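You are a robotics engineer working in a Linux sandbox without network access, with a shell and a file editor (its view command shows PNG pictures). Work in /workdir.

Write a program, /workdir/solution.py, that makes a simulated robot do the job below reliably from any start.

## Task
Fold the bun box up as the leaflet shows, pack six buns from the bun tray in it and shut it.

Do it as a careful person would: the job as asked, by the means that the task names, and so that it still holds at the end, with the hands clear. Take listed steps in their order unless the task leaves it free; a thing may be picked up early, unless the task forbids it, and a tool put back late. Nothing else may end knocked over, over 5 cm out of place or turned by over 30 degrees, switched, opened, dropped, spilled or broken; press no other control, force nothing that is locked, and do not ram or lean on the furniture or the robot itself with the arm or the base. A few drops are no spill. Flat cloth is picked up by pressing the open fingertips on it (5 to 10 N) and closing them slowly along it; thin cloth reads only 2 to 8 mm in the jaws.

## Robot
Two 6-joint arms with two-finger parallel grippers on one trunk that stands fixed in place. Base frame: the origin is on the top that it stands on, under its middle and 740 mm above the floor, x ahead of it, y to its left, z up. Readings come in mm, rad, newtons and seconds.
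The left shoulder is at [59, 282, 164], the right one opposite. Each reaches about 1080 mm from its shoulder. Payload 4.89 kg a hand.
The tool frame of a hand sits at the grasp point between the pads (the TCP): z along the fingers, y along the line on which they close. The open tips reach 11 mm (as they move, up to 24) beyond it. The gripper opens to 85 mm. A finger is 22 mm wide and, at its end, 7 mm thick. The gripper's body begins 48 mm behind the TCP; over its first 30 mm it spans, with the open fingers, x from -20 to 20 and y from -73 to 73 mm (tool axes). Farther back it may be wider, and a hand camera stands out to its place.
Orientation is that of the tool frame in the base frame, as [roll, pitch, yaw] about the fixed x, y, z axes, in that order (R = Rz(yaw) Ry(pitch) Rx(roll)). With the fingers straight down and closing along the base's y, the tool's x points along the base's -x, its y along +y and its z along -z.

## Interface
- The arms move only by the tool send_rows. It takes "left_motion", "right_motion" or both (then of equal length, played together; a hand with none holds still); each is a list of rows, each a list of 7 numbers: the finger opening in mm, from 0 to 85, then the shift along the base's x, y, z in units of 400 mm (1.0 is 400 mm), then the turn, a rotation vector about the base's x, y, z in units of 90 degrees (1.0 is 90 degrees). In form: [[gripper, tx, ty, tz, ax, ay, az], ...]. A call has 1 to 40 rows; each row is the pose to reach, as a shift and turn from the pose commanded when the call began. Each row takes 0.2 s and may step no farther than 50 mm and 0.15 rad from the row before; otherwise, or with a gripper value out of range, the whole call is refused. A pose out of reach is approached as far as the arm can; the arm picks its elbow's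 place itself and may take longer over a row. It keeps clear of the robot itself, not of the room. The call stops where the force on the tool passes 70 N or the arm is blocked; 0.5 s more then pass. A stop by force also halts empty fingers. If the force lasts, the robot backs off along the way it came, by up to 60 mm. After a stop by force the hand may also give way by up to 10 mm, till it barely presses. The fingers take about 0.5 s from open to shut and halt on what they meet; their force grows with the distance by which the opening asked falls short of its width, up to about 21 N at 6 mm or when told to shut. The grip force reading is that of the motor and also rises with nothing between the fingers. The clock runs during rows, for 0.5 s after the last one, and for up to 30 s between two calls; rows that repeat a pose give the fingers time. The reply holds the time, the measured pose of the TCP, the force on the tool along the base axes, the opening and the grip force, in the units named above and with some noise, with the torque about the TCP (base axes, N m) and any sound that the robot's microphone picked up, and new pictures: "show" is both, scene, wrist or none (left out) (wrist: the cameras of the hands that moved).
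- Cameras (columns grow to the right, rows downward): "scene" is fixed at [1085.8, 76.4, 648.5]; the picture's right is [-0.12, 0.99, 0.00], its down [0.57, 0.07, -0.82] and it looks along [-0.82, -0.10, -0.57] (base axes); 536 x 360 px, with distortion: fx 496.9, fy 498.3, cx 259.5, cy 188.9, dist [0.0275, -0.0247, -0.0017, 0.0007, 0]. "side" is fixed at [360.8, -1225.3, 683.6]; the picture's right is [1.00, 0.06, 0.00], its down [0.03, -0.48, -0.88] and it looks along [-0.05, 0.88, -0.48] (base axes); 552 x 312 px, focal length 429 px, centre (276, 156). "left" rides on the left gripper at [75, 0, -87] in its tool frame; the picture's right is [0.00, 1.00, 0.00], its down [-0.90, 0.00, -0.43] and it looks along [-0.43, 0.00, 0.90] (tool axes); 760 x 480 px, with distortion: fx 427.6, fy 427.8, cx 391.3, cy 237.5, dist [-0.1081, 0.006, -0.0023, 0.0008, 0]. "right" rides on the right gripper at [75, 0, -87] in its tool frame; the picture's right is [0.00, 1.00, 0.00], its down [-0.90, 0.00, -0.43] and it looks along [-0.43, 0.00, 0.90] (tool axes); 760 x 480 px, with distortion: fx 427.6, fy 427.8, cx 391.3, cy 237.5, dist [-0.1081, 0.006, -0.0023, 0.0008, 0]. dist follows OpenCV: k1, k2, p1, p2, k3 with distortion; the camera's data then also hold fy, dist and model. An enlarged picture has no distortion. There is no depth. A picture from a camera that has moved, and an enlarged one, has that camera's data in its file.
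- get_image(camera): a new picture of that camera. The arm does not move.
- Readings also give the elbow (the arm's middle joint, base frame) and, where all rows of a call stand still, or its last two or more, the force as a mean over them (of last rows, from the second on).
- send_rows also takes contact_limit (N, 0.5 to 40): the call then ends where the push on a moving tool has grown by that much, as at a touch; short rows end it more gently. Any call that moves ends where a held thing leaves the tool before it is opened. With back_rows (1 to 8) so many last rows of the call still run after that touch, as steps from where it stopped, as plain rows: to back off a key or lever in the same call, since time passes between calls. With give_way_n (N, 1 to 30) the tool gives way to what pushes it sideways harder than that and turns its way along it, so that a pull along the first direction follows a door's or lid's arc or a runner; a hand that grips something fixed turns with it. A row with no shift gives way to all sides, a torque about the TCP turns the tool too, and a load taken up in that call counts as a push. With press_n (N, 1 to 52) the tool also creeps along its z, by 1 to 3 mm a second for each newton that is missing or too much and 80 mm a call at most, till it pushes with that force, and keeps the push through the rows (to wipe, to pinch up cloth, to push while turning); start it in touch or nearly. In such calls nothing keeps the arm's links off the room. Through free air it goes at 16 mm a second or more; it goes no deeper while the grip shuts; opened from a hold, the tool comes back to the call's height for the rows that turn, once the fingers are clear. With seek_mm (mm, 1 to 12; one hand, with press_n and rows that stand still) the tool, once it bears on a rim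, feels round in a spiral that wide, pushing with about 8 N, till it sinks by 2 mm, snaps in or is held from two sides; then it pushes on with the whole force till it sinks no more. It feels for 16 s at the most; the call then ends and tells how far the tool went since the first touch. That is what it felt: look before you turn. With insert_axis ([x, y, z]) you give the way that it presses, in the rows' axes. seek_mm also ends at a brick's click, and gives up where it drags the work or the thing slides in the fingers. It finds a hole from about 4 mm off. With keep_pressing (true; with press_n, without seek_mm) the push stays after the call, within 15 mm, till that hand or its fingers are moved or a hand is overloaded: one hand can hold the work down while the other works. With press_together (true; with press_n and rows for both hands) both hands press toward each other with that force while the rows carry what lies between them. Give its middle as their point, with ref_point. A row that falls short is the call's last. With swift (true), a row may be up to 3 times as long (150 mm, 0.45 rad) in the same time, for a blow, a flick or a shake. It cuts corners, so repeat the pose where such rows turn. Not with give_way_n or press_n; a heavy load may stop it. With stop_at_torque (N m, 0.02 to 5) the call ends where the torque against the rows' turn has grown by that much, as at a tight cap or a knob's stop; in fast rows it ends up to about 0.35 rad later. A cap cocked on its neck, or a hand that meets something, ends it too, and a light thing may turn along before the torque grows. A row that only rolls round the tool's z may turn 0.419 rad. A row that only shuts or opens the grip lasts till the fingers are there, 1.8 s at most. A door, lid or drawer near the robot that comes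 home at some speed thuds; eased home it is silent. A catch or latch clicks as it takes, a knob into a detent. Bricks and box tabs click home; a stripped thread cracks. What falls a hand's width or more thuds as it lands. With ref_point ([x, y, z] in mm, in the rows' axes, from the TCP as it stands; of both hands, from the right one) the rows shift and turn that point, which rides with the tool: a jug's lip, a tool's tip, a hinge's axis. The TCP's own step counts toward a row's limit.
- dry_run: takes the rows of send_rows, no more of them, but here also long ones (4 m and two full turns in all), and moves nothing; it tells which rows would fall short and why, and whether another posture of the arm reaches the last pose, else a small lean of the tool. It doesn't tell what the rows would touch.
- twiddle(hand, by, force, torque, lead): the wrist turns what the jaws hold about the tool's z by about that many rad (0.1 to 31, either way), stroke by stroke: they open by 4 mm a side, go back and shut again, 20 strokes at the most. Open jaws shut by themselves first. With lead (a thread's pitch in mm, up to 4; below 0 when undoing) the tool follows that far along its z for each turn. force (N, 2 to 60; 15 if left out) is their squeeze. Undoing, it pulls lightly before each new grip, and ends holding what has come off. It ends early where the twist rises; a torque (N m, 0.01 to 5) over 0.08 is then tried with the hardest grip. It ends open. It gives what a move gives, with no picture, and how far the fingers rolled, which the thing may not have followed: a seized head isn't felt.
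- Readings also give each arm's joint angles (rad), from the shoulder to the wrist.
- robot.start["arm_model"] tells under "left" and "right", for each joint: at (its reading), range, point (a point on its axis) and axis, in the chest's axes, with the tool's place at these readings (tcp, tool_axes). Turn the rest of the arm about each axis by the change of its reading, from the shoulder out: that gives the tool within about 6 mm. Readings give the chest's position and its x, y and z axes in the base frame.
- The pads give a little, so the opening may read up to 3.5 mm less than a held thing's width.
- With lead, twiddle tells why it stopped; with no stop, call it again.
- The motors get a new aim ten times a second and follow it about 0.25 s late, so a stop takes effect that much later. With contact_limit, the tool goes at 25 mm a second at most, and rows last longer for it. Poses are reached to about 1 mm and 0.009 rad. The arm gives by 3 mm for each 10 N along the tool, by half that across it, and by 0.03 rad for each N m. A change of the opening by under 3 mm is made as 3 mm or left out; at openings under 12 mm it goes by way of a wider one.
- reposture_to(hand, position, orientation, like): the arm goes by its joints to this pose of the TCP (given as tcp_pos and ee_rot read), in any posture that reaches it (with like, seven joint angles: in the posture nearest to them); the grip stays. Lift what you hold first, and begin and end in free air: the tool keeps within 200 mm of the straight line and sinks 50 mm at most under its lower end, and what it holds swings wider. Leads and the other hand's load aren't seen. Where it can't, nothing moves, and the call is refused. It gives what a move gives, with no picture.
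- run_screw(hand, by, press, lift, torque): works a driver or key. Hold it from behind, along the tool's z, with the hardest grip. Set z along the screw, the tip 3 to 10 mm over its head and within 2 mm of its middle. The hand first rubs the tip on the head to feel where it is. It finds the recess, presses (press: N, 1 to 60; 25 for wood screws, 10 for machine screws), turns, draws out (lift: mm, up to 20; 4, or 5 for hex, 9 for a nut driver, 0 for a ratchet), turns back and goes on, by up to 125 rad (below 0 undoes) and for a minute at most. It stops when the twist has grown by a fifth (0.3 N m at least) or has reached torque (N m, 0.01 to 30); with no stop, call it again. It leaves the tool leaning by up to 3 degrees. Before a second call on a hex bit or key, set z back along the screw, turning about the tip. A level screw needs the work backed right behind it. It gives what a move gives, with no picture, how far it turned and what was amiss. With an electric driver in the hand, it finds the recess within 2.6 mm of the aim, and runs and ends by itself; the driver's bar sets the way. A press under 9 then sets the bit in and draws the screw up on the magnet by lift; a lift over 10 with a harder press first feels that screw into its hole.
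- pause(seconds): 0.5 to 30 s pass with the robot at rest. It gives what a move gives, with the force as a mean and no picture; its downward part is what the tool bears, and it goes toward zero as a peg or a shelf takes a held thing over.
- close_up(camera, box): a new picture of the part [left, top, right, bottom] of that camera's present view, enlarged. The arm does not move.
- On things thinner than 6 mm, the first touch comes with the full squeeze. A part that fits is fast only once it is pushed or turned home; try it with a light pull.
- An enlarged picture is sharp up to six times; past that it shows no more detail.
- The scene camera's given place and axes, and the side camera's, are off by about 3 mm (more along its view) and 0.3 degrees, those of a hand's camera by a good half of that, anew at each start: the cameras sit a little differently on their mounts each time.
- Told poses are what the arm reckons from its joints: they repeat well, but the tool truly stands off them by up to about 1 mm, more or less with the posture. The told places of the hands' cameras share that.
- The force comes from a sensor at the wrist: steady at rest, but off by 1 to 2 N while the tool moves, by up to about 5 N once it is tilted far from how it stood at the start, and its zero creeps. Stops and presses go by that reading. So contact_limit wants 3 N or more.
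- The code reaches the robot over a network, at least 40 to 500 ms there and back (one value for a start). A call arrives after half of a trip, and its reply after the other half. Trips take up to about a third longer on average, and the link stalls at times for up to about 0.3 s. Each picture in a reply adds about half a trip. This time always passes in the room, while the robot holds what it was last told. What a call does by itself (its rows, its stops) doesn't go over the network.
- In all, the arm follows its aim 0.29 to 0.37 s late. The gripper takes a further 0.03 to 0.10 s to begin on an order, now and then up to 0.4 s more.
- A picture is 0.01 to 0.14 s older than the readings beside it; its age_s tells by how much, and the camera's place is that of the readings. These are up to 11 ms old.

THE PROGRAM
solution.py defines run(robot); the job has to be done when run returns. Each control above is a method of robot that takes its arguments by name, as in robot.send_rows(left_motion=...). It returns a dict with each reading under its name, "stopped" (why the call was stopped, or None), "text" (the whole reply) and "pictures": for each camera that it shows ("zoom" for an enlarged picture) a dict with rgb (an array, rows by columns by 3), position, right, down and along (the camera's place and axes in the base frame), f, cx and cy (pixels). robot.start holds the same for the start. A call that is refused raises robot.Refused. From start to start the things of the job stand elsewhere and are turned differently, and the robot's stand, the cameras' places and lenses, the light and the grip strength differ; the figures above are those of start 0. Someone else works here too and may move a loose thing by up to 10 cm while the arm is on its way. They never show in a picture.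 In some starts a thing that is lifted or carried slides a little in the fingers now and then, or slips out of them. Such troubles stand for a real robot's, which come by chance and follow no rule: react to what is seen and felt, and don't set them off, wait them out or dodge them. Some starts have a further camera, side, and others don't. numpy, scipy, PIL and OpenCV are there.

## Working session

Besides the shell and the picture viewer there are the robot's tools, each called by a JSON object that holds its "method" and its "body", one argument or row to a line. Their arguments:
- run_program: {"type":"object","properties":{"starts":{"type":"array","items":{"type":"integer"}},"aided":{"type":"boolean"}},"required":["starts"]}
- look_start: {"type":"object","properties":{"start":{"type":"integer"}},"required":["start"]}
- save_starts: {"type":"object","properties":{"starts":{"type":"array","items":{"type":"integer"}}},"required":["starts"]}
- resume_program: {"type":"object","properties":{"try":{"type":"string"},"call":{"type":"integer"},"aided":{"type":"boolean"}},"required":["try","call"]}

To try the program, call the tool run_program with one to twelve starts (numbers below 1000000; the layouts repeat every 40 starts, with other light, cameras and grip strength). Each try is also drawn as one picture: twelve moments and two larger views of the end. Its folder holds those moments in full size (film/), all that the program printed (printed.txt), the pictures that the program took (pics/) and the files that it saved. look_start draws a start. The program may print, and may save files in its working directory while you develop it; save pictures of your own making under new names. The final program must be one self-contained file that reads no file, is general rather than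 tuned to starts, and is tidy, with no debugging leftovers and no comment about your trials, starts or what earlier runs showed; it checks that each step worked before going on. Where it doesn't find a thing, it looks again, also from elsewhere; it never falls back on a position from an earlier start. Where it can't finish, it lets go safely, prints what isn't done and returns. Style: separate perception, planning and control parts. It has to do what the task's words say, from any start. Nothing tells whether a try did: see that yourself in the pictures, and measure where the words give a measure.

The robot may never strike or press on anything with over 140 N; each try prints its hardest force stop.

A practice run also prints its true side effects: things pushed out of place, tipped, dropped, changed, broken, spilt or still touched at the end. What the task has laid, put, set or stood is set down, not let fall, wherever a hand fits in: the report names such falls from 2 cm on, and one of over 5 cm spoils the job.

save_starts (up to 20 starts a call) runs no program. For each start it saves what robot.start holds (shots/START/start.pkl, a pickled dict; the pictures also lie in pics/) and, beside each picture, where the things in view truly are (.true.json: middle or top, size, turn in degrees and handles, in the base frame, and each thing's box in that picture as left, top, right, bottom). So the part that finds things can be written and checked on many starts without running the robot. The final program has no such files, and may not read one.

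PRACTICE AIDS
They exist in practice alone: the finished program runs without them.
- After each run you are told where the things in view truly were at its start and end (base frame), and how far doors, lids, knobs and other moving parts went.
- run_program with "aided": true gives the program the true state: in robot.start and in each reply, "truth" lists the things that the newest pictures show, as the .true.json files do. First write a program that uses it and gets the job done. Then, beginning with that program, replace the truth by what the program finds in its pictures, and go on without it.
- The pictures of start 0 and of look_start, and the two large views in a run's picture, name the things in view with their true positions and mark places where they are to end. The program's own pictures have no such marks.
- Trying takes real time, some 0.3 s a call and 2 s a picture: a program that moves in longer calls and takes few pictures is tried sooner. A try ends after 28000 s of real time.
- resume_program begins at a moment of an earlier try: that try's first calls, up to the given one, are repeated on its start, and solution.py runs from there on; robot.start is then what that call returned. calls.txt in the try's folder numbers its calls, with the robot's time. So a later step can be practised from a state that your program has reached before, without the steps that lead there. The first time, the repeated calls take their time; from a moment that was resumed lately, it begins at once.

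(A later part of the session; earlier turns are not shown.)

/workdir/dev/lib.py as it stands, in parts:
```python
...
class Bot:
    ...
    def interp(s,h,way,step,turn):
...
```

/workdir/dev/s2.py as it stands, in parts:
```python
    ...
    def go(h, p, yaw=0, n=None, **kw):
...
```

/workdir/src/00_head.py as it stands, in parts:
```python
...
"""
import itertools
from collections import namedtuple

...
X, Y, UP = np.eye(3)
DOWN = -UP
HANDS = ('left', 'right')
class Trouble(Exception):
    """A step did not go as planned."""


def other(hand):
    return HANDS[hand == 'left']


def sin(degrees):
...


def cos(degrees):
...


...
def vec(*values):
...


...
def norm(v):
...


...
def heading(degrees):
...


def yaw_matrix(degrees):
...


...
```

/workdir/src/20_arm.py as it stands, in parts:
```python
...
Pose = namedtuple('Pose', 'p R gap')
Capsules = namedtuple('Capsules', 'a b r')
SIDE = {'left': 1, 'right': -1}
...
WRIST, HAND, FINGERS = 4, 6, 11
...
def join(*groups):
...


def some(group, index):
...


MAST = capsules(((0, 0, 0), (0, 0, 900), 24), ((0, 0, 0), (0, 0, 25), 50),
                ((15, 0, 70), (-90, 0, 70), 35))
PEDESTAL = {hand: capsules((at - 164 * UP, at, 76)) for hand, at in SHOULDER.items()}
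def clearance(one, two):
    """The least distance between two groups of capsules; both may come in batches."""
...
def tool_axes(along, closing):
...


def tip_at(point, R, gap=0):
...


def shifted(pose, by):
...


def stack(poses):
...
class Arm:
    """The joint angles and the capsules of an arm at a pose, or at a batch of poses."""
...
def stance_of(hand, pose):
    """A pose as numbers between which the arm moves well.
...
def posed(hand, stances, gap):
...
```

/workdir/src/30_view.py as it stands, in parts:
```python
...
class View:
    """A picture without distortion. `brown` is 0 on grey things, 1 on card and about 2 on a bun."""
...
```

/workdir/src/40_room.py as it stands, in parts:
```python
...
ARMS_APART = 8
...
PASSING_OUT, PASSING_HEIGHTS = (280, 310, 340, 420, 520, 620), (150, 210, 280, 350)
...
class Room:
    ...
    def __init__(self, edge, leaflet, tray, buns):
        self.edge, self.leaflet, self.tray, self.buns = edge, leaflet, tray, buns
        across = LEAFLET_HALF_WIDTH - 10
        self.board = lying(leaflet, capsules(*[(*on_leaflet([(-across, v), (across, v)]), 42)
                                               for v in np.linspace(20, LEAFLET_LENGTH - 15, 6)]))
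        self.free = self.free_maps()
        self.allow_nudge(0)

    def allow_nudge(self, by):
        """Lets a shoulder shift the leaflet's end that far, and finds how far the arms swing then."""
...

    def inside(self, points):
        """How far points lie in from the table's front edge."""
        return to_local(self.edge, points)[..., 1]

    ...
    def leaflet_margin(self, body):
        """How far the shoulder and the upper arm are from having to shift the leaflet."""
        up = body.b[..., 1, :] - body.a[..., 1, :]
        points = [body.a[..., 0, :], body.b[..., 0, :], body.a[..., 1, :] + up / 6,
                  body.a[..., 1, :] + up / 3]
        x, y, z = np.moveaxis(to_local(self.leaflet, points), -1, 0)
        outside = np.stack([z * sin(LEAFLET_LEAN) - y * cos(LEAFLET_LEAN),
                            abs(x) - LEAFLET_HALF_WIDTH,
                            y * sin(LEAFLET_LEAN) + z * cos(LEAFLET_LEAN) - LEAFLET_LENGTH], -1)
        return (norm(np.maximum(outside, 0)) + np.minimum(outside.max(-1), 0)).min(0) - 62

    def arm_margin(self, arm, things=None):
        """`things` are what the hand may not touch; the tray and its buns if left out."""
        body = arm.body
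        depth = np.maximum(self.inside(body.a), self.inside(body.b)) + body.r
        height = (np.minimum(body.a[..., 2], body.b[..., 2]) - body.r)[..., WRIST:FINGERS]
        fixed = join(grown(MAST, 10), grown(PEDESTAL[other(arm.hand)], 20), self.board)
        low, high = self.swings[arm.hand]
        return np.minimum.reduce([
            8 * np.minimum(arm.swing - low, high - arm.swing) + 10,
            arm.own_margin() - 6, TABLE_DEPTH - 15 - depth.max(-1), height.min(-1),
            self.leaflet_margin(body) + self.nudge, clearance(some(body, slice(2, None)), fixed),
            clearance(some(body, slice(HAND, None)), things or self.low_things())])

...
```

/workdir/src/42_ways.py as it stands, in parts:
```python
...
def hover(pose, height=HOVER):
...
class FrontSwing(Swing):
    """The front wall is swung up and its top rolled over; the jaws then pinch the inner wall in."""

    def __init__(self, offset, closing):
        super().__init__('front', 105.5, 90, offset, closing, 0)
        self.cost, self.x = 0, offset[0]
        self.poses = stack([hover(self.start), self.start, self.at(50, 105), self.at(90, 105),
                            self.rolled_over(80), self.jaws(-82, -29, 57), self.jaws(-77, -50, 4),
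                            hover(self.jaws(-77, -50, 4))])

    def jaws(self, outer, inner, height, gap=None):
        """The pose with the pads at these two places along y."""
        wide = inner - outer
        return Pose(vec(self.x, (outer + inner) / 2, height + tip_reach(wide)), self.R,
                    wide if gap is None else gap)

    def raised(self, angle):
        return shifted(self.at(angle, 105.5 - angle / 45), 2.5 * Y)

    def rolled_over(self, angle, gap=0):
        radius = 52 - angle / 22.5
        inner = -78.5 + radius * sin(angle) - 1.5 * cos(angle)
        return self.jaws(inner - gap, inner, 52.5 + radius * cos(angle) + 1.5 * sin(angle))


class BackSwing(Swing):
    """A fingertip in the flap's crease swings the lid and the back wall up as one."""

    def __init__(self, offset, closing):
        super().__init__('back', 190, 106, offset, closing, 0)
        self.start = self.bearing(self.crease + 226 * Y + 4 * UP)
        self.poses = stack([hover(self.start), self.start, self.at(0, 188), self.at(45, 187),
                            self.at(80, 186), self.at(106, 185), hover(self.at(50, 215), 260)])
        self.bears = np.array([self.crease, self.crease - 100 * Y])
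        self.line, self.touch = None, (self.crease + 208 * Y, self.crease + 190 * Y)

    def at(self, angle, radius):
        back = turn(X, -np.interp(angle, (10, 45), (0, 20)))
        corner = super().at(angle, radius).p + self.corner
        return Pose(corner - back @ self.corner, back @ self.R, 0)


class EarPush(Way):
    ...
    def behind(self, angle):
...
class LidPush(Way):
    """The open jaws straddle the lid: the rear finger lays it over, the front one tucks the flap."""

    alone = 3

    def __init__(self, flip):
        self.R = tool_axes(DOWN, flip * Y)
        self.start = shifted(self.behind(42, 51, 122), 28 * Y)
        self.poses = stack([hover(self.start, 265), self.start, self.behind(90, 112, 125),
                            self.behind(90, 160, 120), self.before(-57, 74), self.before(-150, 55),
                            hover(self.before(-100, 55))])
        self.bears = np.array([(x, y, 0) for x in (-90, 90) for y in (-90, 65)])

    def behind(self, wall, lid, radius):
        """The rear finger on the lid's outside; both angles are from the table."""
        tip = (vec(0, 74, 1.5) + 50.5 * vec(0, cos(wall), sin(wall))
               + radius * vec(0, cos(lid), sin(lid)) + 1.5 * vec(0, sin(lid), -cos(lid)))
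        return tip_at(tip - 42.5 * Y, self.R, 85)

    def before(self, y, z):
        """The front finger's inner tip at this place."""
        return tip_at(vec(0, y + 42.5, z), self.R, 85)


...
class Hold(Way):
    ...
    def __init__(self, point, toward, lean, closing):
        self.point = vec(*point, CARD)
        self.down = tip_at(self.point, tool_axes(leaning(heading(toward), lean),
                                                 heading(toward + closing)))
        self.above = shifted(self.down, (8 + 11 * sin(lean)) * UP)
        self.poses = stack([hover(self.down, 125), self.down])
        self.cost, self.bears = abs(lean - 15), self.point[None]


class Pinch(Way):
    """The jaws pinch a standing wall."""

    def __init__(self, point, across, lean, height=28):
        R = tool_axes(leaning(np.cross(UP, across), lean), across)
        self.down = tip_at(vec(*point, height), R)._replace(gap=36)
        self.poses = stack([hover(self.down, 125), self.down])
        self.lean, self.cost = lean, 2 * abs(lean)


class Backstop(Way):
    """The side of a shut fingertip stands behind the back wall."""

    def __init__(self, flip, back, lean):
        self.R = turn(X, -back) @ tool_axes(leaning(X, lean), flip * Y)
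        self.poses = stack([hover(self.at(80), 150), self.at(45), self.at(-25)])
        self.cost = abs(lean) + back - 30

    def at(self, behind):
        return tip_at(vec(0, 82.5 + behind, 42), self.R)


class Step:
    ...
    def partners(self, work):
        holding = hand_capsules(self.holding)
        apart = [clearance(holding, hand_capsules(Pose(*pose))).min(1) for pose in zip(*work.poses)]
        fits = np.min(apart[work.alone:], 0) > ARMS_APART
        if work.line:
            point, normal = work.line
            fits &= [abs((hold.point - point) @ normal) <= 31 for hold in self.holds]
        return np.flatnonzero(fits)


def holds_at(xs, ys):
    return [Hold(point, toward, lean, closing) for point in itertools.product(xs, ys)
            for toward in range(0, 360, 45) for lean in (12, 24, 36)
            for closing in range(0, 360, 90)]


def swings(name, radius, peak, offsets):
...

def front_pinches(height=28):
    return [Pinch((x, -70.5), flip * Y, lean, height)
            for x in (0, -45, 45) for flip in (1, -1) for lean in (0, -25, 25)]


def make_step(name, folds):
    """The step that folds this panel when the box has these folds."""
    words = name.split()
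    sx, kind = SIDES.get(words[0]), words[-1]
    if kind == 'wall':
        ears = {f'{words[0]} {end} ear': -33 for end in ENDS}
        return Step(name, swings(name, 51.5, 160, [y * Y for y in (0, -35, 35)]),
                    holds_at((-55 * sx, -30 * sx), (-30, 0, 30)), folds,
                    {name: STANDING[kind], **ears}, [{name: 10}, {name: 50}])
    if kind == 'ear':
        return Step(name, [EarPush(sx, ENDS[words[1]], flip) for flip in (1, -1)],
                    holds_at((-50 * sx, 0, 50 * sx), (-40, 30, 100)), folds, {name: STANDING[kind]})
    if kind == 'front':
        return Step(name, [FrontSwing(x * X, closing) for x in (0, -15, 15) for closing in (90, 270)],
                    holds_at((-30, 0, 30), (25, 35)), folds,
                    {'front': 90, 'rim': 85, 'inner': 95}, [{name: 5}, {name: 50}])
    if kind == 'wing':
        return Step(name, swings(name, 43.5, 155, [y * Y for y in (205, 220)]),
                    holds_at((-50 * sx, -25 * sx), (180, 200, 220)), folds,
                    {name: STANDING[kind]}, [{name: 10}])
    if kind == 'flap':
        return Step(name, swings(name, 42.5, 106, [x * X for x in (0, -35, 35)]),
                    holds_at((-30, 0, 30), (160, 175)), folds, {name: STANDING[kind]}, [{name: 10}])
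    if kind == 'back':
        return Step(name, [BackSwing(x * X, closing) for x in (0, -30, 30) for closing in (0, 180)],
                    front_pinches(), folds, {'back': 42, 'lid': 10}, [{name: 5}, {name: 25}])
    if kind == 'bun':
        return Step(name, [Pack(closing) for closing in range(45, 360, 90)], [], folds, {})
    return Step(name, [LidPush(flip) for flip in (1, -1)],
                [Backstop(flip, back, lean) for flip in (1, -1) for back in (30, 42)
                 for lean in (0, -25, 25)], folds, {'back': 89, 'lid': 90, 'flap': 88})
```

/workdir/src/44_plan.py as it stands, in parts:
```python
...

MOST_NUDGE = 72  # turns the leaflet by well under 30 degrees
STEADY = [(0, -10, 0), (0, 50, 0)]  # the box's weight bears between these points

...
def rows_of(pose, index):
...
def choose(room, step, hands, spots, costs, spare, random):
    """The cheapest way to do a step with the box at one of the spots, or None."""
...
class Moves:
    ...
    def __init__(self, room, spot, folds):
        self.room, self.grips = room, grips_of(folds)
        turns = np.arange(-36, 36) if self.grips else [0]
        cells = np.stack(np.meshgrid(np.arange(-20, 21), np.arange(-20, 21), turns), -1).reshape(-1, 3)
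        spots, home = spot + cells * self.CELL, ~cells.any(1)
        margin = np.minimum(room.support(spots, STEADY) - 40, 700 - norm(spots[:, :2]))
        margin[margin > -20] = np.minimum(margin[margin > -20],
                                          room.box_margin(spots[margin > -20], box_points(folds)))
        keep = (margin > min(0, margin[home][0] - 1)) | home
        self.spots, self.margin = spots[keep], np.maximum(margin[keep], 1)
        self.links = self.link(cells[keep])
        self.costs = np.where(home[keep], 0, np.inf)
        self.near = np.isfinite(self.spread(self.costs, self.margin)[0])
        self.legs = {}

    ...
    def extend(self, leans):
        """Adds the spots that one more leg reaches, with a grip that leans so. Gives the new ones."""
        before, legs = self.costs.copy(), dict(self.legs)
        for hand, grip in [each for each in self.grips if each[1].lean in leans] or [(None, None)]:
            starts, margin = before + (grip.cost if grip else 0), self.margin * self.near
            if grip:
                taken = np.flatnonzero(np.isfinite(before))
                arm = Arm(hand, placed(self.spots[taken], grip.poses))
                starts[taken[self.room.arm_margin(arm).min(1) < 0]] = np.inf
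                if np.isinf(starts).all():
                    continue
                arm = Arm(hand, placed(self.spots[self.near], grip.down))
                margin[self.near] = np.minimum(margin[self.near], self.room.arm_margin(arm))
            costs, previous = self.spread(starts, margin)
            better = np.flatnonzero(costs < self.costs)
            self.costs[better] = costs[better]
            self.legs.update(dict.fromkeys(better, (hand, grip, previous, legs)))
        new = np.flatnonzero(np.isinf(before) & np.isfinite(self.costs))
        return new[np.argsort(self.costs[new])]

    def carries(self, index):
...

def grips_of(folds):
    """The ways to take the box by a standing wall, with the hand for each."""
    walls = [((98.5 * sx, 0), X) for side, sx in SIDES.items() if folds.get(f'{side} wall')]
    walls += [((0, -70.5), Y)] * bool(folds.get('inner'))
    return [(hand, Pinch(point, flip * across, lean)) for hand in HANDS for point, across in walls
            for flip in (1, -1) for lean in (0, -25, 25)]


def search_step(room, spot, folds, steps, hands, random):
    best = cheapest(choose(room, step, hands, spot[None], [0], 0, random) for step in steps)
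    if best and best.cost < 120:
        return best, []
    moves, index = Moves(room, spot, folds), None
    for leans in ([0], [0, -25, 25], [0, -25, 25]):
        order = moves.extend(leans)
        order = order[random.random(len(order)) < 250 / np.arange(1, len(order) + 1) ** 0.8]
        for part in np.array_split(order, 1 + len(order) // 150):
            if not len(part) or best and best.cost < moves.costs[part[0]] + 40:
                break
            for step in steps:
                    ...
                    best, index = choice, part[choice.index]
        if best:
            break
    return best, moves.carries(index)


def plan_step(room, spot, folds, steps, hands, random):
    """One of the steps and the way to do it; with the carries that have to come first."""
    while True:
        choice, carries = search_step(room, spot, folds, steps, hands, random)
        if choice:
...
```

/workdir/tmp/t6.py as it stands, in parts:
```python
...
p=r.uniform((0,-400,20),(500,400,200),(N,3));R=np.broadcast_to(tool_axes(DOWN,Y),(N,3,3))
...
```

```bash
cd /workdir; cat tmp/t3.py tmp/t4.py | head -70; grep -h -E "hold|table|edge|arc" runs/020_start*/log.txt | cut -c1-220 | head -24; cat runs/022_start*/log.txt runs/023_start*/log.txt | cut -c1-230 | grep -v "^   T" | head -24
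```

```text
from P import *
tiles=[]
for n,D in surveys():
    t=time.time();V=views_of(D[0])+views_of(D[1],HANDS)+views_of(D[2])
    T,B=layout(n%40);b=T['bun box'];tr=vec(*b['centre'][:2],b['yaw'])
    tray,sc=search_tray(V);t1=time.time();buns=find_buns(V);t2=time.time()
    lf,ls=search_leaflet(V,tr);t3=time.time()
    on=np.vstack([to_world(tr,[[0,0,0]]),to_world(tray,TRAY_PLACES),[[0,0,0]]])
    e,es=search_table_edge(V[1:],lf,on);yaw=e[2];off=e[:2]@heading(yaw+90)[:2];t4=time.time()
    print(n,'tray',tray,np.round(tray[:2]-np.mean(B,0)[:2]),np.round(sc.min(),2),len(buns),'leaf',lf,round(ls,1),'edge',round(yaw,1),round(off),round(es),'foot depth',round(lf[:2]@heading(yaw+90)[:2]-off),np.diff([t,t1,t2,t3,t4]))
    v=V[-3] if V[-3].name=='scene' else [v for v in V if v.name=='scene'][-1];im=v.rgb[:,:,::-1].copy()
    for p in v.project(to_world(lf,on_leaflet(LEAFLET_PICTURES))): cv2.circle(im,tuple(np.int32(p)),3,(0,255,0),-1)
    for p in v.project(np.arange(-500,700,40)[:,None]*heading(yaw)+off*heading(yaw+90)): cv2.circle(im,tuple(np.int32(p)),2,(0,0,255),-1)
    for p in buns: cv2.circle(im,tuple(np.int32(v.project(p+20*UP))),3,(255,0,0),-1)
    tiles.append(im)
from mont import mont
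mont(tiles,'/workdir/tmp/a.png',4,.8)
from P import *
from mont import mont
tiles=[]
for n,D in surveys():
    if n not in(45,77,43): continue
    V=views_of(D[0])+views_of(D[1],HANDS)+views_of(D[2],HANDS)
    for v in V:
        l,s=v.from_above(v.rgb,0,4);l[~s]=0;tiles.append(l[::-1,::-1,::-1][50:300,50:350].copy())
mont(tiles,'/workdir/tmp/a.png',7,.85)
[8|8] hold l p[333.9 -37.   27.5] err [-0.3 -0.6 -2.3] 0.5deg F[-2.5, 8.6, 22.4] O[-0.1, 0.7, -0.9] gap 0.0/23.5  
[13|16] table r p[ 338.8 -262.7   24.4] err [0.9 0.3 2.9] 0.0deg F[0.3, 0.6, -0.9] O[-3.1, 8.7, 25.1] gap 0.0/27.3 stopped in row 3 (right hand): the force on the tool changed by as much as was asked; the  
[15|19] edge r p[ 338.3 -256.8   24.3] err [ -0.2 -10.1  -0.1] 0.1deg F[0.5, -1.1, -0.2] O[-2.8, 7.6, 24.7] gap 0.0/23.8 stopped in row 6 (right hand): the force on the tool changed by as much as was asked; the  
   edge found 0.832950017547139 0.3999999999999986
[21|30] arc r p[ 336.7 -164.7   48.8] err [ 0.  -2.1  5.8] 1.4deg F[-3.7, -7.1, 14.5] O[-2.1, 3.9, 21.2] gap 0.0/23.9  
[45|59] hold r p[ 337.2 -149.3   27.9] err [-0.2  0.3 -1.5] 0.5deg F[-4.6, -4.1, 23.6] O[0.3, 0.0, 0.1] gap 0.0/24.2  
[49|63] table l p[333.3  71.6  23.7] err [ 0.2 -0.4  2.2] 0.1deg F[0.0, -0.1, 0.3] O[-4.1, -3.6, 23.3] gap 0.0/26.5 stopped in row 3 (left hand): the force on the tool changed by as much as was asked; the c 
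[50|65] edge l p[333.7  64.9  23.9] err [0.1 9.3 0.2] 0.0deg F[-0.4, 1.2, -0.2] O[-3.8, -3.1, 23.2] gap 0.0/24.2 stopped in row 6 (left hand): the force on the tool changed by as much as was asked; the c 
   edge found -0.08436531453090229 -0.3000000000000007
[57|74] arc l p[335.6 -30.4  50.6] err [ 0.3 -1.1  8.3] 0.5deg F[-0.7, 0.5, 18.7] O[-3.9, -3.9, 23.5] gap 0.0/24.0  
[137|194] hold l p[337.1 -46.9  27.4] err [ 0.4 -0.5 -1.9] 0.5deg F[-3.4, 7.5, 23.2] O[-0.3, 0.2, -0.2] gap 0.0/23.6  
[201|307] hold r p[ 311.  -128.6   27.4] err [ 0.9  0.5 -3.3] 0.4deg F[-7.4, -3.5, 24.0] O[0.0, 0.3, 0.1] gap 0.0/23.8  
[204|315] table l p[534.6 -92.6  21.2] err [ 0.6 -0.  -0.3] 0.1deg F[-0.8, 0.4, 0.4] O[-6.3, -2.8, 24.0] gap 0.0/26.7  
[207|320] edge l p[524.4 -92.6  21.3] err [5.8 0.3 0.1] 0.0deg F[1.2, 0.2, 0.3] O[-6.1, -2.9, 23.9] gap 0.0/26.2 stopped in row 8 (left hand): the force on the tool changed by as much as was asked; the c 
   edge found -2.5690514409619127 -2.8000000000000007
[221|6] -5 l p[393.8 -95.1  77.1] err [ 0.2 -0.1 -0.4] 0.3deg F[-1.0, 1.1, 2.7] O[-3.4, -0.9, 23.0] gap 53.6/0.7  
[224|11] 45 l p[394.4 -95.5  46.3] err [ 1.  -0.5  1.7] 0.3deg F[-0.5, -0.3, 2.0] O[-3.3, -0.7, 25.1] gap 41.2/1.5 stopped in row 13 (left hand): the held thing left the tool; the commanded pose is now the 
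[226|13] 45 l p[394.2 -95.4  46.2] err [ 0.8 -0.4  1.6] 0.4deg F[0.3, -1.6, 4.2] O[-3.8, -0.9, 25.0] gap 41.2/1.4  
[227|16] 62 l p[398.6 -95.   31.6] err [-0.  -0.1  0.8] 0.4deg F[-2.0, -0.1, 3.8] O[-3.5, -0.7, 24.9] gap 31.2/1.5  
[229|19] low l p[400.5 -95.2  30.4] err [-1.  -0.3  1.7] 0.3deg F[-3.0, -0.3, 6.6] O[-3.3, -0.6, 24.9] gap 26.8/3.3  
[231|23] shut l p[408.6 -94.8  31.3] err [4.6 0.  2.6] 0.6deg F[10.6, 0.6, 4.9] O[-4.0, -0.5, 25.4] gap 9.1/27.8  
[233|27] up7 l p[408.6 -94.8  31.2] err [2.6 0.  0. ] 0.6deg F[5.3, 1.6, 2.2] O[-3.7, -0.3, 25.0] gap 9.1/27.5  
[234|30] down l p[408.8 -94.8  31.2] err [ 0.3 -0.   2.5] 0.4deg F[-1.1, 1.8, 5.9] O[-3.5, -0.2, 25.2] gap 9.1/27.5  
[236|33] open l p[408.9 -94.8  31.3] err [ 0.4 -0.   2.6] 0.4deg F[-0.5, -0.1, -0.1] O[-3.7, -0.3, 25.1] gap 25.3/0.0  
[238|26] lift l p[408.6 -94.7  97.1] err [-0.5  0.  -2.9] 0.0deg F[0.0, 0.0, -0.1] O[-3.6, -0.6, 25.2] gap 25.3/0.1  
[239|28] travel l p[408.5 -92.8  83.6] err [ 0.1 -0.3 -0.4] 0.5deg F[0.0, 0.4, 0.2] O[-3.5, -0.1, 24.7] gap 0.0/25.6  
[241|30] seat l p[408.8 -92.8  77.9] err [ 0.3  0.  -5.7] 0.0deg F[-4.0, 4.7, 18.8] O[-2.9, -0.3, 24.7] gap 0.0/23.7  heard: click, click
[243|33] lift l p[403.1  57.1 117.5] err [-0.5 -0.  -7.5] 0.2deg F[-0.5, 0.1, -0.1] O[-3.1, -0.4, 25.1] gap 0.0/25.5  
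[244|35] lift r p[ 311.  -128.5  116.5] err [-1.  -0.9 -8.5] 0.3deg F[0.5, 0.6, -0.7] O[-0.3, 0.2, -0.3] gap 0.0/27.2  
[249|38] travel r p[338.1 -94.3  25.3] err [ 0.1  0.7 -0.3] 0.3deg F[-0.3, -0.3, -0.7] O[-0.3, 0.2, -0.2] gap 60.0/0.1  
[250|39] press r p[338.2 -94.1  21.6] err [ 0.1  0.2 -3.7] 0.1deg F[-2.7, -0.4, 12.9] O[-0.2, 0.0, -0.3] gap 61.2/3.4  
[253|42] drag r p[388.1 -74.4  20.5] err [ 0.1 -0.3 -1.1] 0.2deg F[-4.5, -2.0, 10.8] O[-0.2, -0.1, -0.1] gap 61.9/3.1  
[254|43] lift r p[388.3 -74.5  90.6] err [  0.2  -0.1 -34.4] 0.2deg F[-0.2, 0.2, -0.8] O[-0.1, -0.4, -0.3] gap 59.7/0.1 stopped in row 4 (right hand): the held thing left the tool; the commanded pose is now the 
[256|45] lift r p[ 401.6 -173.3  125.1] err [-0.6  0.2  0.1] 0.1deg F[-0.2, -0.1, 0.1] O[-0.4, 0.1, -0.2] gap 59.7/0.0  
[258|46] travel l p[195.  -51.3  29.5] err [-0.2 -0.3 -0.2] 0.2deg F[-0.1, 0.5, 0.8] O[-0.5, 0.3, -0.3] gap 0.0/25.3  
[260|48] hold l p[195.  -51.7  27. ] err [ 0.  -0.4 -2.5] 0.3deg F[-0.7, 7.0, 22.7] O[-0.3, 0.3, -0.4] gap 0.0/24.0  
[264|53] travel r p[  64.6 -183.5   43.5] err [ 0.3 -0.4 15.5] 0.3deg F[0.6, -0.3, -0.5] O[-1.0, 7.1, 25.0] gap 0.0/27.2  right hand out of reach, approached as far as the arm can: row 14 (row 14: the arm would meet the robot's bo
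[265|54] table r p[  64.7 -183.3   42.2] err [ 0.4 -0.2 20.7] 0.2deg F[0.4, -0.2, -0.5] O[-1.1, 7.2, 25.4] gap 0.0/27.4  right hand out of reach, approached as far as the arm can: row 2 (row 2: the arm would meet the robot's body;
[268|58] edge r p[  80.9 -181.7   62.7] err [ 0.4 -0.6 20.5] 0.2deg F[0.1, -0.2, -0.6] O[-1.1, 7.3, 25.3] gap 0.0/27.4  
```

```bash
cd /workdir; python3 - <<'E'
s=open('src/00_head.py').read()
s=s.replace("import itertools\n","import copy\nimport itertools\nimport re\n")
open('src/00_head.py','w').write(s)

s=open('src/40_room.py').read()
a=s.index("        self.allow_nudge(0)");b=s.index("    def inside(")
s=s[:a]+'''        self.swings = dict.fromkeys(HANDS, (-180, 180))
        self.swings = {hand: self.swing_range(hand) for hand in HANDS}

    def swing_range(self, hand):
        """How far an arm can swing to each side before the room stops it."""
        stances = np.array([[[(SIDE[hand] * -10 + way * bearing, out, height, 0, 0, 0)
                              for bearing in range(0, 160, 2)]
                             for out, height in itertools.product(PASSING_OUT, PASSING_HEIGHTS)]
                            for way in (-1, 1)], float)
        arm = Arm(hand, posed(hand, stances, 0))
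        passed = arm.swing[np.minimum.accumulate(self.arm_margin(arm), -1) > 0]
        return passed.min(initial=0), passed.max(initial=0)

'''+s[b:]
s=s.replace("self.leaflet_margin(body) + self.nudge,","self.leaflet_margin(body),")
s=s.replace("are from having to shift the leaflet.","are from the leaflet and the room behind it.")
open('src/40_room.py','w').write(s)

s=open('src/44_plan.py').read()
s=s[:s.index("def plan_step")].rstrip()+"\n"
s=s.replace("MOST_NUDGE = 72  # turns the leaflet by well under 30 degrees\n","")
s=s.replace("def search_step(room, spot, folds, steps, hands, random):\n",'''def plan_step(room, spot, folds, steps, hands, random):
    """One of the steps and the way to do it, with the carries that have to come first."""
''')
s=s.replace("""        if best:
            break
    return best, moves.carries(index)""","""        if best:
            return best, moves.carries(index)
    raise NoRoom(f'no room for the {steps[0].name}')


def still_fits(room, spot, choice, random):
    step = choice.step.only(choice.work, choice.hold)
    return bool(choose(room, step, [choice.hand], spot[None], [0], -5, random))""")
s=s.replace("turns = np.arange(-36, 36) if self.grips else [0]","turns = np.arange(-36, 36) if folds else [0]")
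a=s.index("        for hand, grip in [each for");b=s.index("            costs, previous = self.spread")
s=s[:a]+'''        taken = np.flatnonzero(np.isfinite(before))
        for hand, grip in itertools.product(HANDS, self.grips):
            if grip.lean not in leans:
                continue
            starts, margin = before + grip.cost, self.margin * self.near
            arm = Arm(hand, placed(self.spots[taken], grip.poses))
            starts[taken[self.room.arm_margin(arm).min(1) < 0]] = np.inf
            if np.isinf(starts).all():
                continue
            arm = Arm(hand, placed(self.spots[self.near], grip.down))
            margin[self.near] = np.minimum(margin[self.near], self.room.arm_margin(arm))
'''+s[b:]
a=s.index("def grips_of");b=s.index("def plan_step")
s=s[:a]+s[b:]
open('src/44_plan.py','w').write(s)

s=open('src/00_head.py').read()
s=s.replace('''    """A step did not go as planned."""
''','''    """A step did not go as planned."""


class NoRoom(Trouble):
    """The planner finds no way."""
''')
open('src/00_head.py','w').write(s)

s=open('src/42_ways.py').read()
s=s.replace("def __init__(self, point, across, lean, height=28):","def __init__(self, point, across, lean, height):")
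s=s.replace("class Backstop(Way):",'''class Drag(Way):
    """The open fingertips press on the flat blank and take it along."""

    def __init__(self, y, closing):
        self.down = tip_at(vec(0, y, CARD), tool_axes(DOWN, heading(closing)), 60)
        self.poses = stack([hover(self.down, 125), self.down])
        self.lean, self.cost = 0, abs(y - 30) / 2


class Backstop(Way):''')
s=s.replace('''def front_pinches(height=28):
    return [Pinch((x, -70.5), flip * Y, lean, height)
            for x in (0, -45, 45) for flip in (1, -1) for lean in (0, -25, 25)]
''','''def pinches(walls, height):
    return [Pinch(point, flip * across, lean, height) for point, across in walls
            for flip in (1, -1) for lean in (0, -25, 25)]


def grips_of(folds):
    """The ways to take the box along."""
    walls = [((99 * sx, 0), X) for side, sx in SIDES.items() if f'{side} wall' in folds]
    walls += [((0, -70.5), Y)] * ('inner' in folds)
    return pinches(walls, 36) or [Drag(y, closing) for y in (-20, 30, 80)
                                  for closing in range(0, 360, 90)]
''')
s=s.replace("""                    front_pinches(), folds, {'back': 42, 'lid': 10}, [{name: 5}, {name: 25}])""","""                    pinches([((x, -70.5), Y) for x in (0, -45, 45)], 28), folds,
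                    {'back': 42, 'lid': 10}, [{name: 5}, {name: 25}])""")
s=s.replace("swings(name, 51.5, 160","swings(name, 50.5, 160").replace("swings(name, 43.5, 155","swings(name, 44, 155").replace("swings(name, 42.5, 106","swings(name, 42, 106")
s=s.replace("""        return np.flatnonzero(fits)
""","""        return np.flatnonzero(fits)

    def only(self, work, hold):
        step = copy.copy(self)
        step.works = [work]
        if hold:
            step.holds, step.holding, step.pairs = [hold], stack([hold.poses]), [[0]]
        return step
""")
s=s.replace("self.above = shifted(self.down, (8 + 11 * sin(lean)) * UP)","self.above = shifted(self.down, (5 + 11 * sin(lean)) * UP)")
open('src/42_ways.py','w').write(s)
E
cat > src/46_route.py <<'E'
# ---------------------------------------------------------------- planning: routes through the air

ROUTE_STEP = vec(40, 40, 40, 0.1, 0.1, 6)  # of the TCP in three directions, the tilts and the roll


def along_route(corners):
    """Stances close enough together to be rows. The arm gets time to reach each corner."""
    stances = [corners[0]]
    for one, two in zip(corners, corners[1:]):
        change = (two - one) / ROUTE_STEP
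        change[0] *= np.radians(max(one[1], two[1]))
        turned = norm(change[3:5]) + abs(change[5]) + abs(two[0] - one[0]) / ROUTE_STEP[5]
        count = int(np.ceil(max(norm(change[:3]), 0.8 * turned) - 0.01))
        stances += list(np.linspace(one, two, count + 1)[1:]) + [two] * (count > 0)
    return np.array(stances)


def detours(one, two, random):
    """Corners of routes from one stance to another, the plainest first."""
    yield [one, two]
    routes = []
    for height, out in itertools.product((0, *PASSING_HEIGHTS), (0, *PASSING_OUT)):
        lifted = [np.r_[end[:2], max(end[2], height), end[3:]] for end in (one, two)]
        passing = [vec(end[0], out, *end[2:3], 0, 0, end[5]) if out else end for end in lifted]
        routes.append([one, lifted[0], *passing, lifted[1], two])
        for roll in (one[5], two[5], 0):
            routes.append([one, lifted[0], *(np.r_[end[:5], roll] for end in passing), lifted[1], two])
    yield from sorted(routes, key=lambda corners: len(along_route(corners)))
    for _ in range(150):
        vias = [vec(end[0], 450, 270, 0, 0, 0) + vec(25, 170, 110, 0.4, 0.4, 140)
                * random.uniform(-1, 1, 6) for end in (one, two)]
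        yield [one, *vias, two]


def plan_route(room, things, hand, start, goal, obstacle, random):
    """The poses that take a hand past the other arm, which stands still; None if there is no way."""
    def margins(poses):
        arm = Arm(hand, poses)
        return np.minimum(room.arm_margin(arm, things), clearance(arm.body, obstacle) - ARMS_APART)

    ends = margins(stack([start._replace(gap=goal.gap), goal]))
    if ends[1] < -12:
        return None
    best = (0, None)
    for corners in detours(stance_of(hand, start), stance_of(hand, goal), random):
        poses = posed(hand, along_route(corners), goal.gap)
        margin, rows = margins(poses), np.arange(len(poses.gap))
        least = np.minimum(ends[0] + 3 * rows, ends[1] + 3 * np.maximum(rows[::-1] - 1, 0)) - 3
        spare = np.where(margin < np.minimum(least, 15), margin, 15).min()
        if spare > best[0]:
            best = spare, [Pose(*pose) for pose in zip(*poses)][1:] + [goal]
        if spare >= 15:
            break
    return best[1]


def parking(room, things, hand, pose, busy):
    """Poses in which an arm is well out of the way of `busy`, the nearest first."""
    now = stance_of(hand, pose)
    stances = np.array([(bearing, out, height, 0, 0, np.clip(now[5], -120, 120))
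                        for bearing in range(-120, 121, 15) for out in (380, 500)
                        for height in (220, 330)], float)
    poses = posed(hand, stances, pose.gap)
    arm = Arm(hand, poses)
    apart = clearance(arm.body, busy)
    costs = [len(along_route([now, stance])) for stance in stances] - np.minimum(apart, 150) / 20
    free = (room.arm_margin(arm, things) > 15) & (apart > 40)
    return [rows_of(poses, i) for i in np.argsort(costs) if free[i]]


def swept(hand, poses):
    """The capsules of an arm at all of these poses."""
    body = Arm(hand, poses).body
    count = body.a[..., 0, 0].size
    return Capsules(body.a.reshape(-1, 3), body.b.reshape(-1, 3), np.tile(body.r, count))


def plan_travel(room, things, now, goals, random):
    """Legs (hand, poses), one after the other, that take each hand to the first of its goal poses.

    A hand without goals makes way for all of the other's.
    """
    def legs(stops):
        at, found = dict(now), []
        for hand, goal in stops:
            if goal is not at[hand]:
                obstacle = Arm(other(hand), at[other(hand)]).body
                found.append((hand, plan_route(room, things, hand, at[hand], goal, obstacle, random)))
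                if not found[-1][1]:
                    return None
            at[hand] = goal
        return found

    ends = {hand: [rows_of(poses, 0)] for hand, poses in goals.items()}
    for idle in set(HANDS) - set(goals):
        busy = swept(other(idle), goals[other(idle)])
        clear = clearance(Arm(idle, now[idle]).body, busy) > 30
        ends[idle] = [now[idle]] * int(clear) + parking(room, things, idle, now[idle], busy)[:12:3]
    pairs = [dict(zip(HANDS, pair)) for pair in itertools.product(*(ends[hand] for hand in HANDS))]
    plans = [[(first, pair[first]), (other(first), pair[other(first)])]
             for pair in pairs for first in HANDS]
    for stops in plans[:2 * len(pairs)]:
        (first, goal), (second, _) = stops
        busy = swept(first, stack([now[first], goal]))
        plans += [[(second, aside)] + stops
                  for aside in parking(room, things, second, now[second], busy)[:15:5]]
    for stops in plans:
        found = legs(stops)
        if found is not None:
            return found
    raise NoRoom('no way for the arms')
E
cat > src/50_arms.py <<'E'
# ---------------------------------------------------------------- control: the arms

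MOST_ROWS, MOST_TURN = 40, 0.14


def rotation_between(one, two):
    return Rotation.from_matrix(two.R @ one.R.T).as_rotvec()


def spaced(start, poses, step):
    """The poses, with more between them where they lie farther apart than a row may go."""
    rows = []
    for pose in poses:
        shift, rotation = pose.p - start.p, rotation_between(start, pose)
        count = max(1, int(np.ceil(max(norm(shift) / step, norm(rotation) / MOST_TURN) - 1e-6)))
        rows += [Pose(start.p + shift * part, Rotation.from_rotvec(rotation * part).as_matrix()
                      @ start.R, pose.gap) for part in np.arange(1, count + 1) / count]
        start = pose
    return rows


class Arms:
    """Moves the hands by poses in the base frame, and reads the robot's senses."""

    def __init__(self, robot):
        self.robot, self.reply, self.heard = robot, robot.start, ''
        self.aim = {hand: self.measured(hand) for hand in HANDS}

    def measured(self, hand):
        return Pose(vec(*self.reply[f'{hand}_tcp_pos']),
                    Rotation.from_euler('xyz', self.reply[f'{hand}_ee_rot']).as_matrix(),
                    float(np.clip(self.reply[f'{hand}_finger_gap'], 0, 85)))

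    def force(self, hand):
        return vec(*self.reply[f'{hand}_force'])

    def settle(self, hand):
        """Counts the next move from where the hand is, which makes up for what it is off."""
        self.aim[hand] = self.measured(hand)._replace(gap=self.aim[hand].gap)

    def call(self, hand, rows, options):
        """Sends as many of the rows as go in one call. Gives the rest, and why it stopped."""
        aim = self.aim[hand]
        rotations = list(itertools.takewhile(lambda rotation: norm(rotation) < 2.6, (
            rotation_between(aim, row) for row in rows[:MOST_ROWS])))
        motion = [[float(number) for number in (row.gap, *(row.p - aim.p) / 400, *rotation * 2 / np.pi)]
                  for row, rotation in zip(rows, rotations)]
        try:
            self.reply = self.robot.send_rows(**{f'{hand}_motion': motion}, **options)
        except self.robot.Refused as refusal:
            raise Trouble(f'a move was refused: {refusal}') from refusal
        self.heard += ' '.join(re.findall('heard:(.*)', self.reply['text']))
        stopped = self.reply['stopped'] or 'out of reach' * ('out of reach' in self.reply['text'])
        row = re.search(r'row (\d+)', stopped)
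        done = int(row[1]) if row else len(motion)
        self.aim[hand] = rows[done - 1]
        if stopped or 'press_n' in options:
            self.settle(hand)
        return rows[done - bool(stopped):], stopped

    def move(self, hand, poses, step=45, holding=False, **options):
        """Moves through the poses. With a contact_limit, tells whether the hand met something."""
        for _ in range(12):
            poses, stopped = self.call(hand, spaced(self.aim[hand], poses, step), options)
            if 'as much as was asked' in stopped:
                return True
            if stopped and (holding or 'left the tool' not in stopped):
                break
            if not poses:
                return False
        raise Trouble(f'the {hand} hand {stopped}')

    def fly(self, hand, poses, step=45, holding=False):
        """A move that ends in free air."""
        self.move(hand, poses, step, holding)
        self.settle(hand)

    def lower(self, hand, pose, holding=False):
        """Goes over a pose, and down to it more slowly."""
        over = pose._replace(p=vec(*pose.p[:2], max(self.aim[hand].p[2], pose.p[2] + 12)))
        near = spaced(over, [shifted(pose, 12 * UP)], 28)
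        self.fly(hand, [over, *near, *spaced(near[-1], [pose], 6)], holding=holding)

    def lift(self, hand, height, holding=False):
        """Goes straight up, slowly at first."""
        pose = self.aim[hand]
        self.fly(hand, [shifted(pose, 6 * UP), shifted(pose, 16 * UP),
                        hover(shifted(pose, 16 * UP), height)], 35, holding)

    def grip(self, hand, gap):
        """Sets the jaws' opening and gives what they then measure."""
        self.move(hand, [self.aim[hand]._replace(gap=gap)] * 3)
        return self.measured(hand).gap

    def press(self, hand, force, **options):
        """Presses straight down."""
        before = self.force(hand)[2]
        for _ in range(3):
            self.move(hand, [self.aim[hand]] * 5, press_n=force, insert_axis=[0, 0, -1], **options)
            if self.force(hand)[2] - before > 0.6 * force:
                return
        raise Trouble(f'the {hand} hand finds nothing to press on')

    def wait(self, seconds):
        self.reply = self.robot.pause(seconds=seconds)

    def views(self, cameras=(*HANDS, 'scene')):
        bodies = {hand: Arm(hand, self.measured(hand)).body for hand in HANDS}
        views = []
        for camera in cameras:
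            blockers = join(MAST, *PEDESTAL.values(), *(
                some(body, np.r_[:WRIST, HAND + 3:FINGERS + 2]) if hand == camera else body
                for hand, body in bodies.items()))
            picture = self.robot.get_image(camera=camera)['pictures'][camera]
            views.append(View(picture, blockers, 1.5 if camera in HANDS else 4))
        return views
E
cat > src/52_skills.py <<'E'
# ---------------------------------------------------------------- control: working the card

SET_TIME = 10  # seconds for which a crease is held past its place, so that it stays


class Worker:
    """One hand at the box. It takes poses in the box frame, put right by what it has felt."""

    def __init__(self, arms, hand, spot):
        self.arms, self.hand, self.spot, self.offset = arms, hand, spot, np.zeros(3)

    def placed(self, pose):
        return shifted(placed(self.spot, pose), self.offset)

    def move(self, poses, step, **options):
        return self.arms.move(self.hand, [self.placed(pose) for pose in poses], step, **options)

    def lower(self, pose):
        self.arms.lower(self.hand, self.placed(pose))

    def leave(self, way):
        self.arms.lift(self.hand, way.poses.p[0, 2])

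    def feel_edge(self, way, touch, depth):
        """Feels its way in to the edge that the pose `touch` should just meet."""
        self.move([shifted(touch, depth * way.out)], 6)
        if not self.move([shifted(touch, -depth * way.out)], 2, contact_limit=4):
            raise Trouble('the card is not where it was seen')
        out = yaw_matrix(self.spot[2]) @ way.out
        self.offset += out * (out @ (self.arms.aim[self.hand].p - self.placed(touch).p))

    def feel_table(self, way):
        """Comes down beside the card. Where that overhangs, there is no table to meet."""
        self.lower(way.start)
        table = shifted(way.at(0, way.radius), 8 * way.out)
        if self.move([shifted(table, 2.5 * DOWN)], 3, contact_limit=3):
            self.offset[2] = self.arms.aim[self.hand].p[2] - table.p[2]
        if self.offset[2] > 2.3:
            raise Trouble('the finger came down on the card')

    def hold(self, way):
        if isinstance(way, Pinch):
            self.pinch(way)
        else:
            self.lower(way.above)
            self.arms.press(self.hand, 25, keep_pressing=True)

    def pinch(self, way):
        self.lower(way.down)
        if not 0.5 < self.arms.grip(self.hand, 0) < 14:
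            raise Trouble('the jaws did not get the wall')

    def let_go(self, way):
        if isinstance(way, Pinch):
            self.arms.grip(self.hand, way.down.gap)
        self.leave(way)

    def swing(self, way):
        """Folds a flat panel up and past its place, from where it springs back."""
        self.feel_table(way)
        self.feel_edge(way, way.at(0, way.radius), 8)
        angles = np.r_[0, 0, 4, 8, np.linspace(14, way.peak, 23), way.peak]
        self.move([way.at(a, way.radius - 2.5 - min(a, 90) / 90) for a in angles], 6)
        if way.peak > 120:
            self.arms.wait(SET_TIME)
        back = [way.at(angle, way.radius - 3) for angle in np.linspace(way.peak, 100, 6)]
        self.move(back + [way.at(100, way.radius + 10)], 12)

    def turn_ear(self, way):
        self.lower(way.at(way.BEHIND))
        self.move([way.at(angle) for angle in np.r_[way.BEHIND:way.PEAK:29j, way.PEAK]], 9)
        self.arms.wait(SET_TIME)
        self.move([way.at(angle) for angle in np.r_[way.PEAK:way.CLEAR:7j, way.CLEAR]], 15)

    def lock_front(self, way):
        """Raises the front wall, rolls its top over the ears and pushes the tabs into their slots."""
        self.feel_table(way)
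        self.feel_edge(way, way.at(0, way.radius), 8)
        self.move([way.raised(angle) for angle in np.r_[0, 0, 2, 4, 7:45:10j]], 9)
        self.offset[2], self.arms.heard = 0, ''
        self.move([way.raised(angle) for angle in np.r_[50:90:9j, 90]]
                  + [way.rolled_over(angle) for angle in np.r_[8:80:11j, 80]], 12)
        self.move([way.rolled_over(80, gap) for gap in (12, 22, 32, 42, 46, 46)], 45)
        self.move([way.tucked(*place) for place in way.TUCK] + [way.jaws(-76.5, -50.5, 4)] * 2, 4)
        self.move([way.jaws(-74, -58, 4.5, 0)] * 4, 4)
        self.move([way.jaws(-78.5, -62.5, 4.5, 0)] * 3, 4)
        pinched = self.arms.measured(self.hand).gap
        self.arms.grip(self.hand, 25)
        self.arms.lift(self.hand, 95)
        self.lower(way.jaws(-70.5, -70.5, 59))
        self.arms.press(self.hand, 20)
        if pinched > 12 or 'click' not in self.arms.heard:
            raise Trouble('the front wall did not lock')

    def raise_back(self, way):
        """The finger goes under the flap, to its crease, and takes the lid and the back wall up."""
        self.lower(way.start)
        self.move([shifted(way.at(0, way.radius + 8), 1.5 * UP)], 6)
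        self.feel_edge(way, shifted(way.at(0, way.radius), 0.4 * UP), 7)
        angles = np.r_[0, 0, 1, 2, 4:way.peak:27j, way.peak]
        self.move([way.at(angle, way.radius - 2 - angle / 30) for angle in angles], 15)
        self.arms.wait(SET_TIME)
        self.move([way.at(angle, way.radius - 5) for angle in np.r_[102:50:14j]]
                  + [way.at(50, way.radius + 15)], 20)

    def lay_lid(self, way):
        """Lays the lid over until its flap hangs just before the front wall."""
        self.lower(way.start)
        lid = np.r_[51:160:37j, 160]
        self.move([way.behind(np.interp(angle, (51, 93, 112), (42, 74, 90)), angle,
                              np.interp(angle, (51, 93, 112, 140), (122, 125, 125, 120)))
                   for angle in lid], 10)

    def tuck_flap(self, way):
        """Draws the flap in behind the front wall and leads it down."""
        self.move([way.before(*place) for place in way.TUCK], 2)

    def press_lid(self, way):
        self.move([way.before(-68, 76), way.before(-110, 76), way.before(-110, 62)], 8)
        self.move([way.before(-110, 53)] * 2, 2)
        self.arms.wait(SET_TIME)
        self.move([way.before(-110, 65)], 3)
E
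python3 - <<'E'
s=open('/workdir/src/42_ways.py').read()
s=s.replace('''the jaws then pinch the inner wall in."""

''','''the jaws then pinch the inner wall in."""

    TUCK = ((-5, 38, -82), (-5, 38, -82), (5, 38, -82), (12, 39, -81), (20, 40, -79), (30, 42, -77),
            (38, 43, -76), (45, 44, -76), (54, 46, -76), (62, 48, -76), (66, 50, -76), (66, 50, -76))

''')
s=s.replace('''

class BackSwing(Swing):''','''
    def tucked(self, angle, radius, outer):
        """One finger outside the front wall, the other on the inner wall, which hangs at this angle."""
        return self.jaws(outer, -67 + radius * cos(angle) + 1.5 * sin(angle),
                         52.5 - radius * sin(angle) + 1.5 * cos(angle))


class BackSwing(Swing):''')
s=s.replace('''    alone = 3
''','''    TUCK = ((-105, 88), (-88, 82), (-78, 79), (-68, 77), (-57, 74), (-57, 74), (-58, 71), (-58, 71),
            (-61, 68), (-61, 68), (-64, 65), (-64, 65), (-68, 63), (-68, 63))
    AHEAD = 18  # the box may slide under the push on its lid; it is pushed on to this far ahead
    alone = 3
''')
open('/workdir/src/42_ways.py','w').write(s)
E
sed -n 1,20p runs/030_start*/log.txt | cut -c1-200; grep -h -E "bend|rad|edge r|grip|carry" runs/03[7-9]_start*/log.txt | cut -c1-200 | head
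```

```text
   T scene ([419.0, -79.0, 2.0], 86.0, 0) {'wall top': 84.6, 'lid flap': 94.0, 'front wall': 89.6, 'left lid wing': 92.9, 'right side': 90.2, 'right lid wing': 92.4, 'left side': 90.6}
rad 189.83023777982504
[498|27] b30 r p[166.5 -71.8 114.6] err [-0.4  0.2 -0.3] 0.1deg F[-2.7, 0.5, -1.0] O[2.4, 0.2, 0.9] gap 0.0/23.9  
   T  ([420.0, -79.0, 2.0], 86.0, 0) {'lid flap': 89.0, 'lid': 14.0, 'left lid wing': 92.9, 'right lid wing': 92.4}
[500|36] b60 r p[231.6 -76.  181.9] err [-0.5  0.6  1.5] 0.3deg F[-3.0, -0.2, 2.1] O[2.4, 0.1, 0.6] gap 0.0/24.1  
   T  ([420.0, -79.0, 2.0], 86.0, 0) {'lid flap': 88.7, 'lid': 15.1, 'left lid wing': 92.9, 'right lid wing': 92.4}
[503|44] b90 r p[325.2 -82.8 206.8] err [0.6 0.2 1.9] 0.4deg F[-0.1, 1.0, 3.0] O[1.8, 0.6, 0.7] gap 0.0/23.8  
   T  ([420.0, -78.0, 2.0], 86.0, 0) {'lid flap': 88.7, 'lid': 24.0, 'left lid wing': 92.9, 'right lid wing': 92.4, 'back wall': 71.8}
[505|50] b100 r p[357.2 -85.  203.7] err [0.6 0.3 1.7] 0.4deg F[0.0, 0.5, 2.1] O[0.6, 0.4, 0.8] gap 0.0/24.7  
   T  ([419.0, -78.0, 2.0], 86.0, 0) {'lid flap': 88.7, 'lid': 27.1, 'left lid wing': 92.9, 'right lid wing': 92.4, 'back wall': 79.6}
[507|56] b106 r p[375.8 -86.9 199.3] err [ 0.4 -0.3  1.7] 0.3deg F[0.2, 1.9, 2.8] O[-0.5, 0.0, 0.7] gap 0.0/23.8  
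   T  ([419.0, -79.0, 2.0], 86.0, 0) {'lid flap': 88.7, 'lid': 28.5, 'left lid wing': 92.9, 'right lid wing': 92.4, 'back wall': 84.7}
   T  ([419.0, -79.0, 2.0], 86.0, 0) {'lid flap': 88.7, 'lid': 28.5, 'left lid wing': 92.9, 'right lid wing': 92.4}
[507|80]  r p[375.8 -86.9 199.3]  F[0.2, 1.9, 2.8] O[-0.5, 0.0, 0.7] gap 0.0/23.8  
[521|89] rel r p[193.6 -73.3 176.1] err [-0.   0.6 -0.1] 0.2deg F[0.5, 0.4, -1.1] O[-0.3, 0.0, 1.2] gap 0.0/27.5  
   T  ([419.0, -79.0, 2.0], 86.0, 0) {'lid flap': 88.7, 'lid': 12.8, 'left lid wing': 92.9, 'right lid wing': 92.4}
[523|95] lift r p[193.3 -73.6 259.8] err [-0.3  0.3 -0.2] 0.2deg F[0.6, 0.4, -0.3] O[-0.2, 0.2, 1.1] gap 0.0/27.6  
[524|98]  l p[440.2 -84.1  52.3] err [-0.6 -0.4 -0.2] 0.1deg F[0.3, 0.5, 0.7] O[0.6, 0.5, -0.4] gap 10.1/2.7  
   T  ([369.0, -87.0, 2.0], 86.0, 0) {'lid flap': 88.6, 'right back ear': 86.8, 'left back ear': 86.3, 'back wall': 39.0, 'lid': 12.4}
[441|826] grip l p[476.3 -64.   52.2] err [-0.1  0.1  0. ] 0.1deg F[0.0, -0.2, 1.8] O[-0.2, 0.4, -0.2] gap 9.7/33.8  
[442|828] carry l p[489.4 -84.6  52.5] err [-1.   0.5  0.3] 0.2deg F[-1.0, 0.9, 1.2] O[0.0, 0.3, -0.2] gap 9.7/33.6  
[462|862] edge r p[102.9 -69.2  24.3] err [-9.2  0.2 -0.1] 0.2deg F[-1.0, -0.4, -0.2] O[-0.1, 5.5, 26.5] gap 0.0/24.3 stopped in row 6 (right hand): the force on the tool changed by as much as was ask
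[478|895] grip l p[491.9 -74.4  52. ] err [-0.1  0.   0.1] 0.0deg F[-0.2, 0.7, 1.9] O[-0.5, 0.4, -0.9] gap 9.7/33.7  
[482|905] bend r p[138.4 -69.   29. ] err [-0.6  0.3  4.6] 0.4deg F[-5.0, -2.1, 12.3] O[2.6, 0.1, 0.9] gap 0.0/24.1  
[484|908] edge r p[141.2 -69.1  29.7] err [-13.8   1.3   5.3] 0.5deg F[-1.5, 0.1, 0.6] O[1.0, 0.3, 1.0] gap 0.0/23.8 stopped in row 4 (right hand): the force on the tool changed by as much as was aske
rad 194.80901035276565
```

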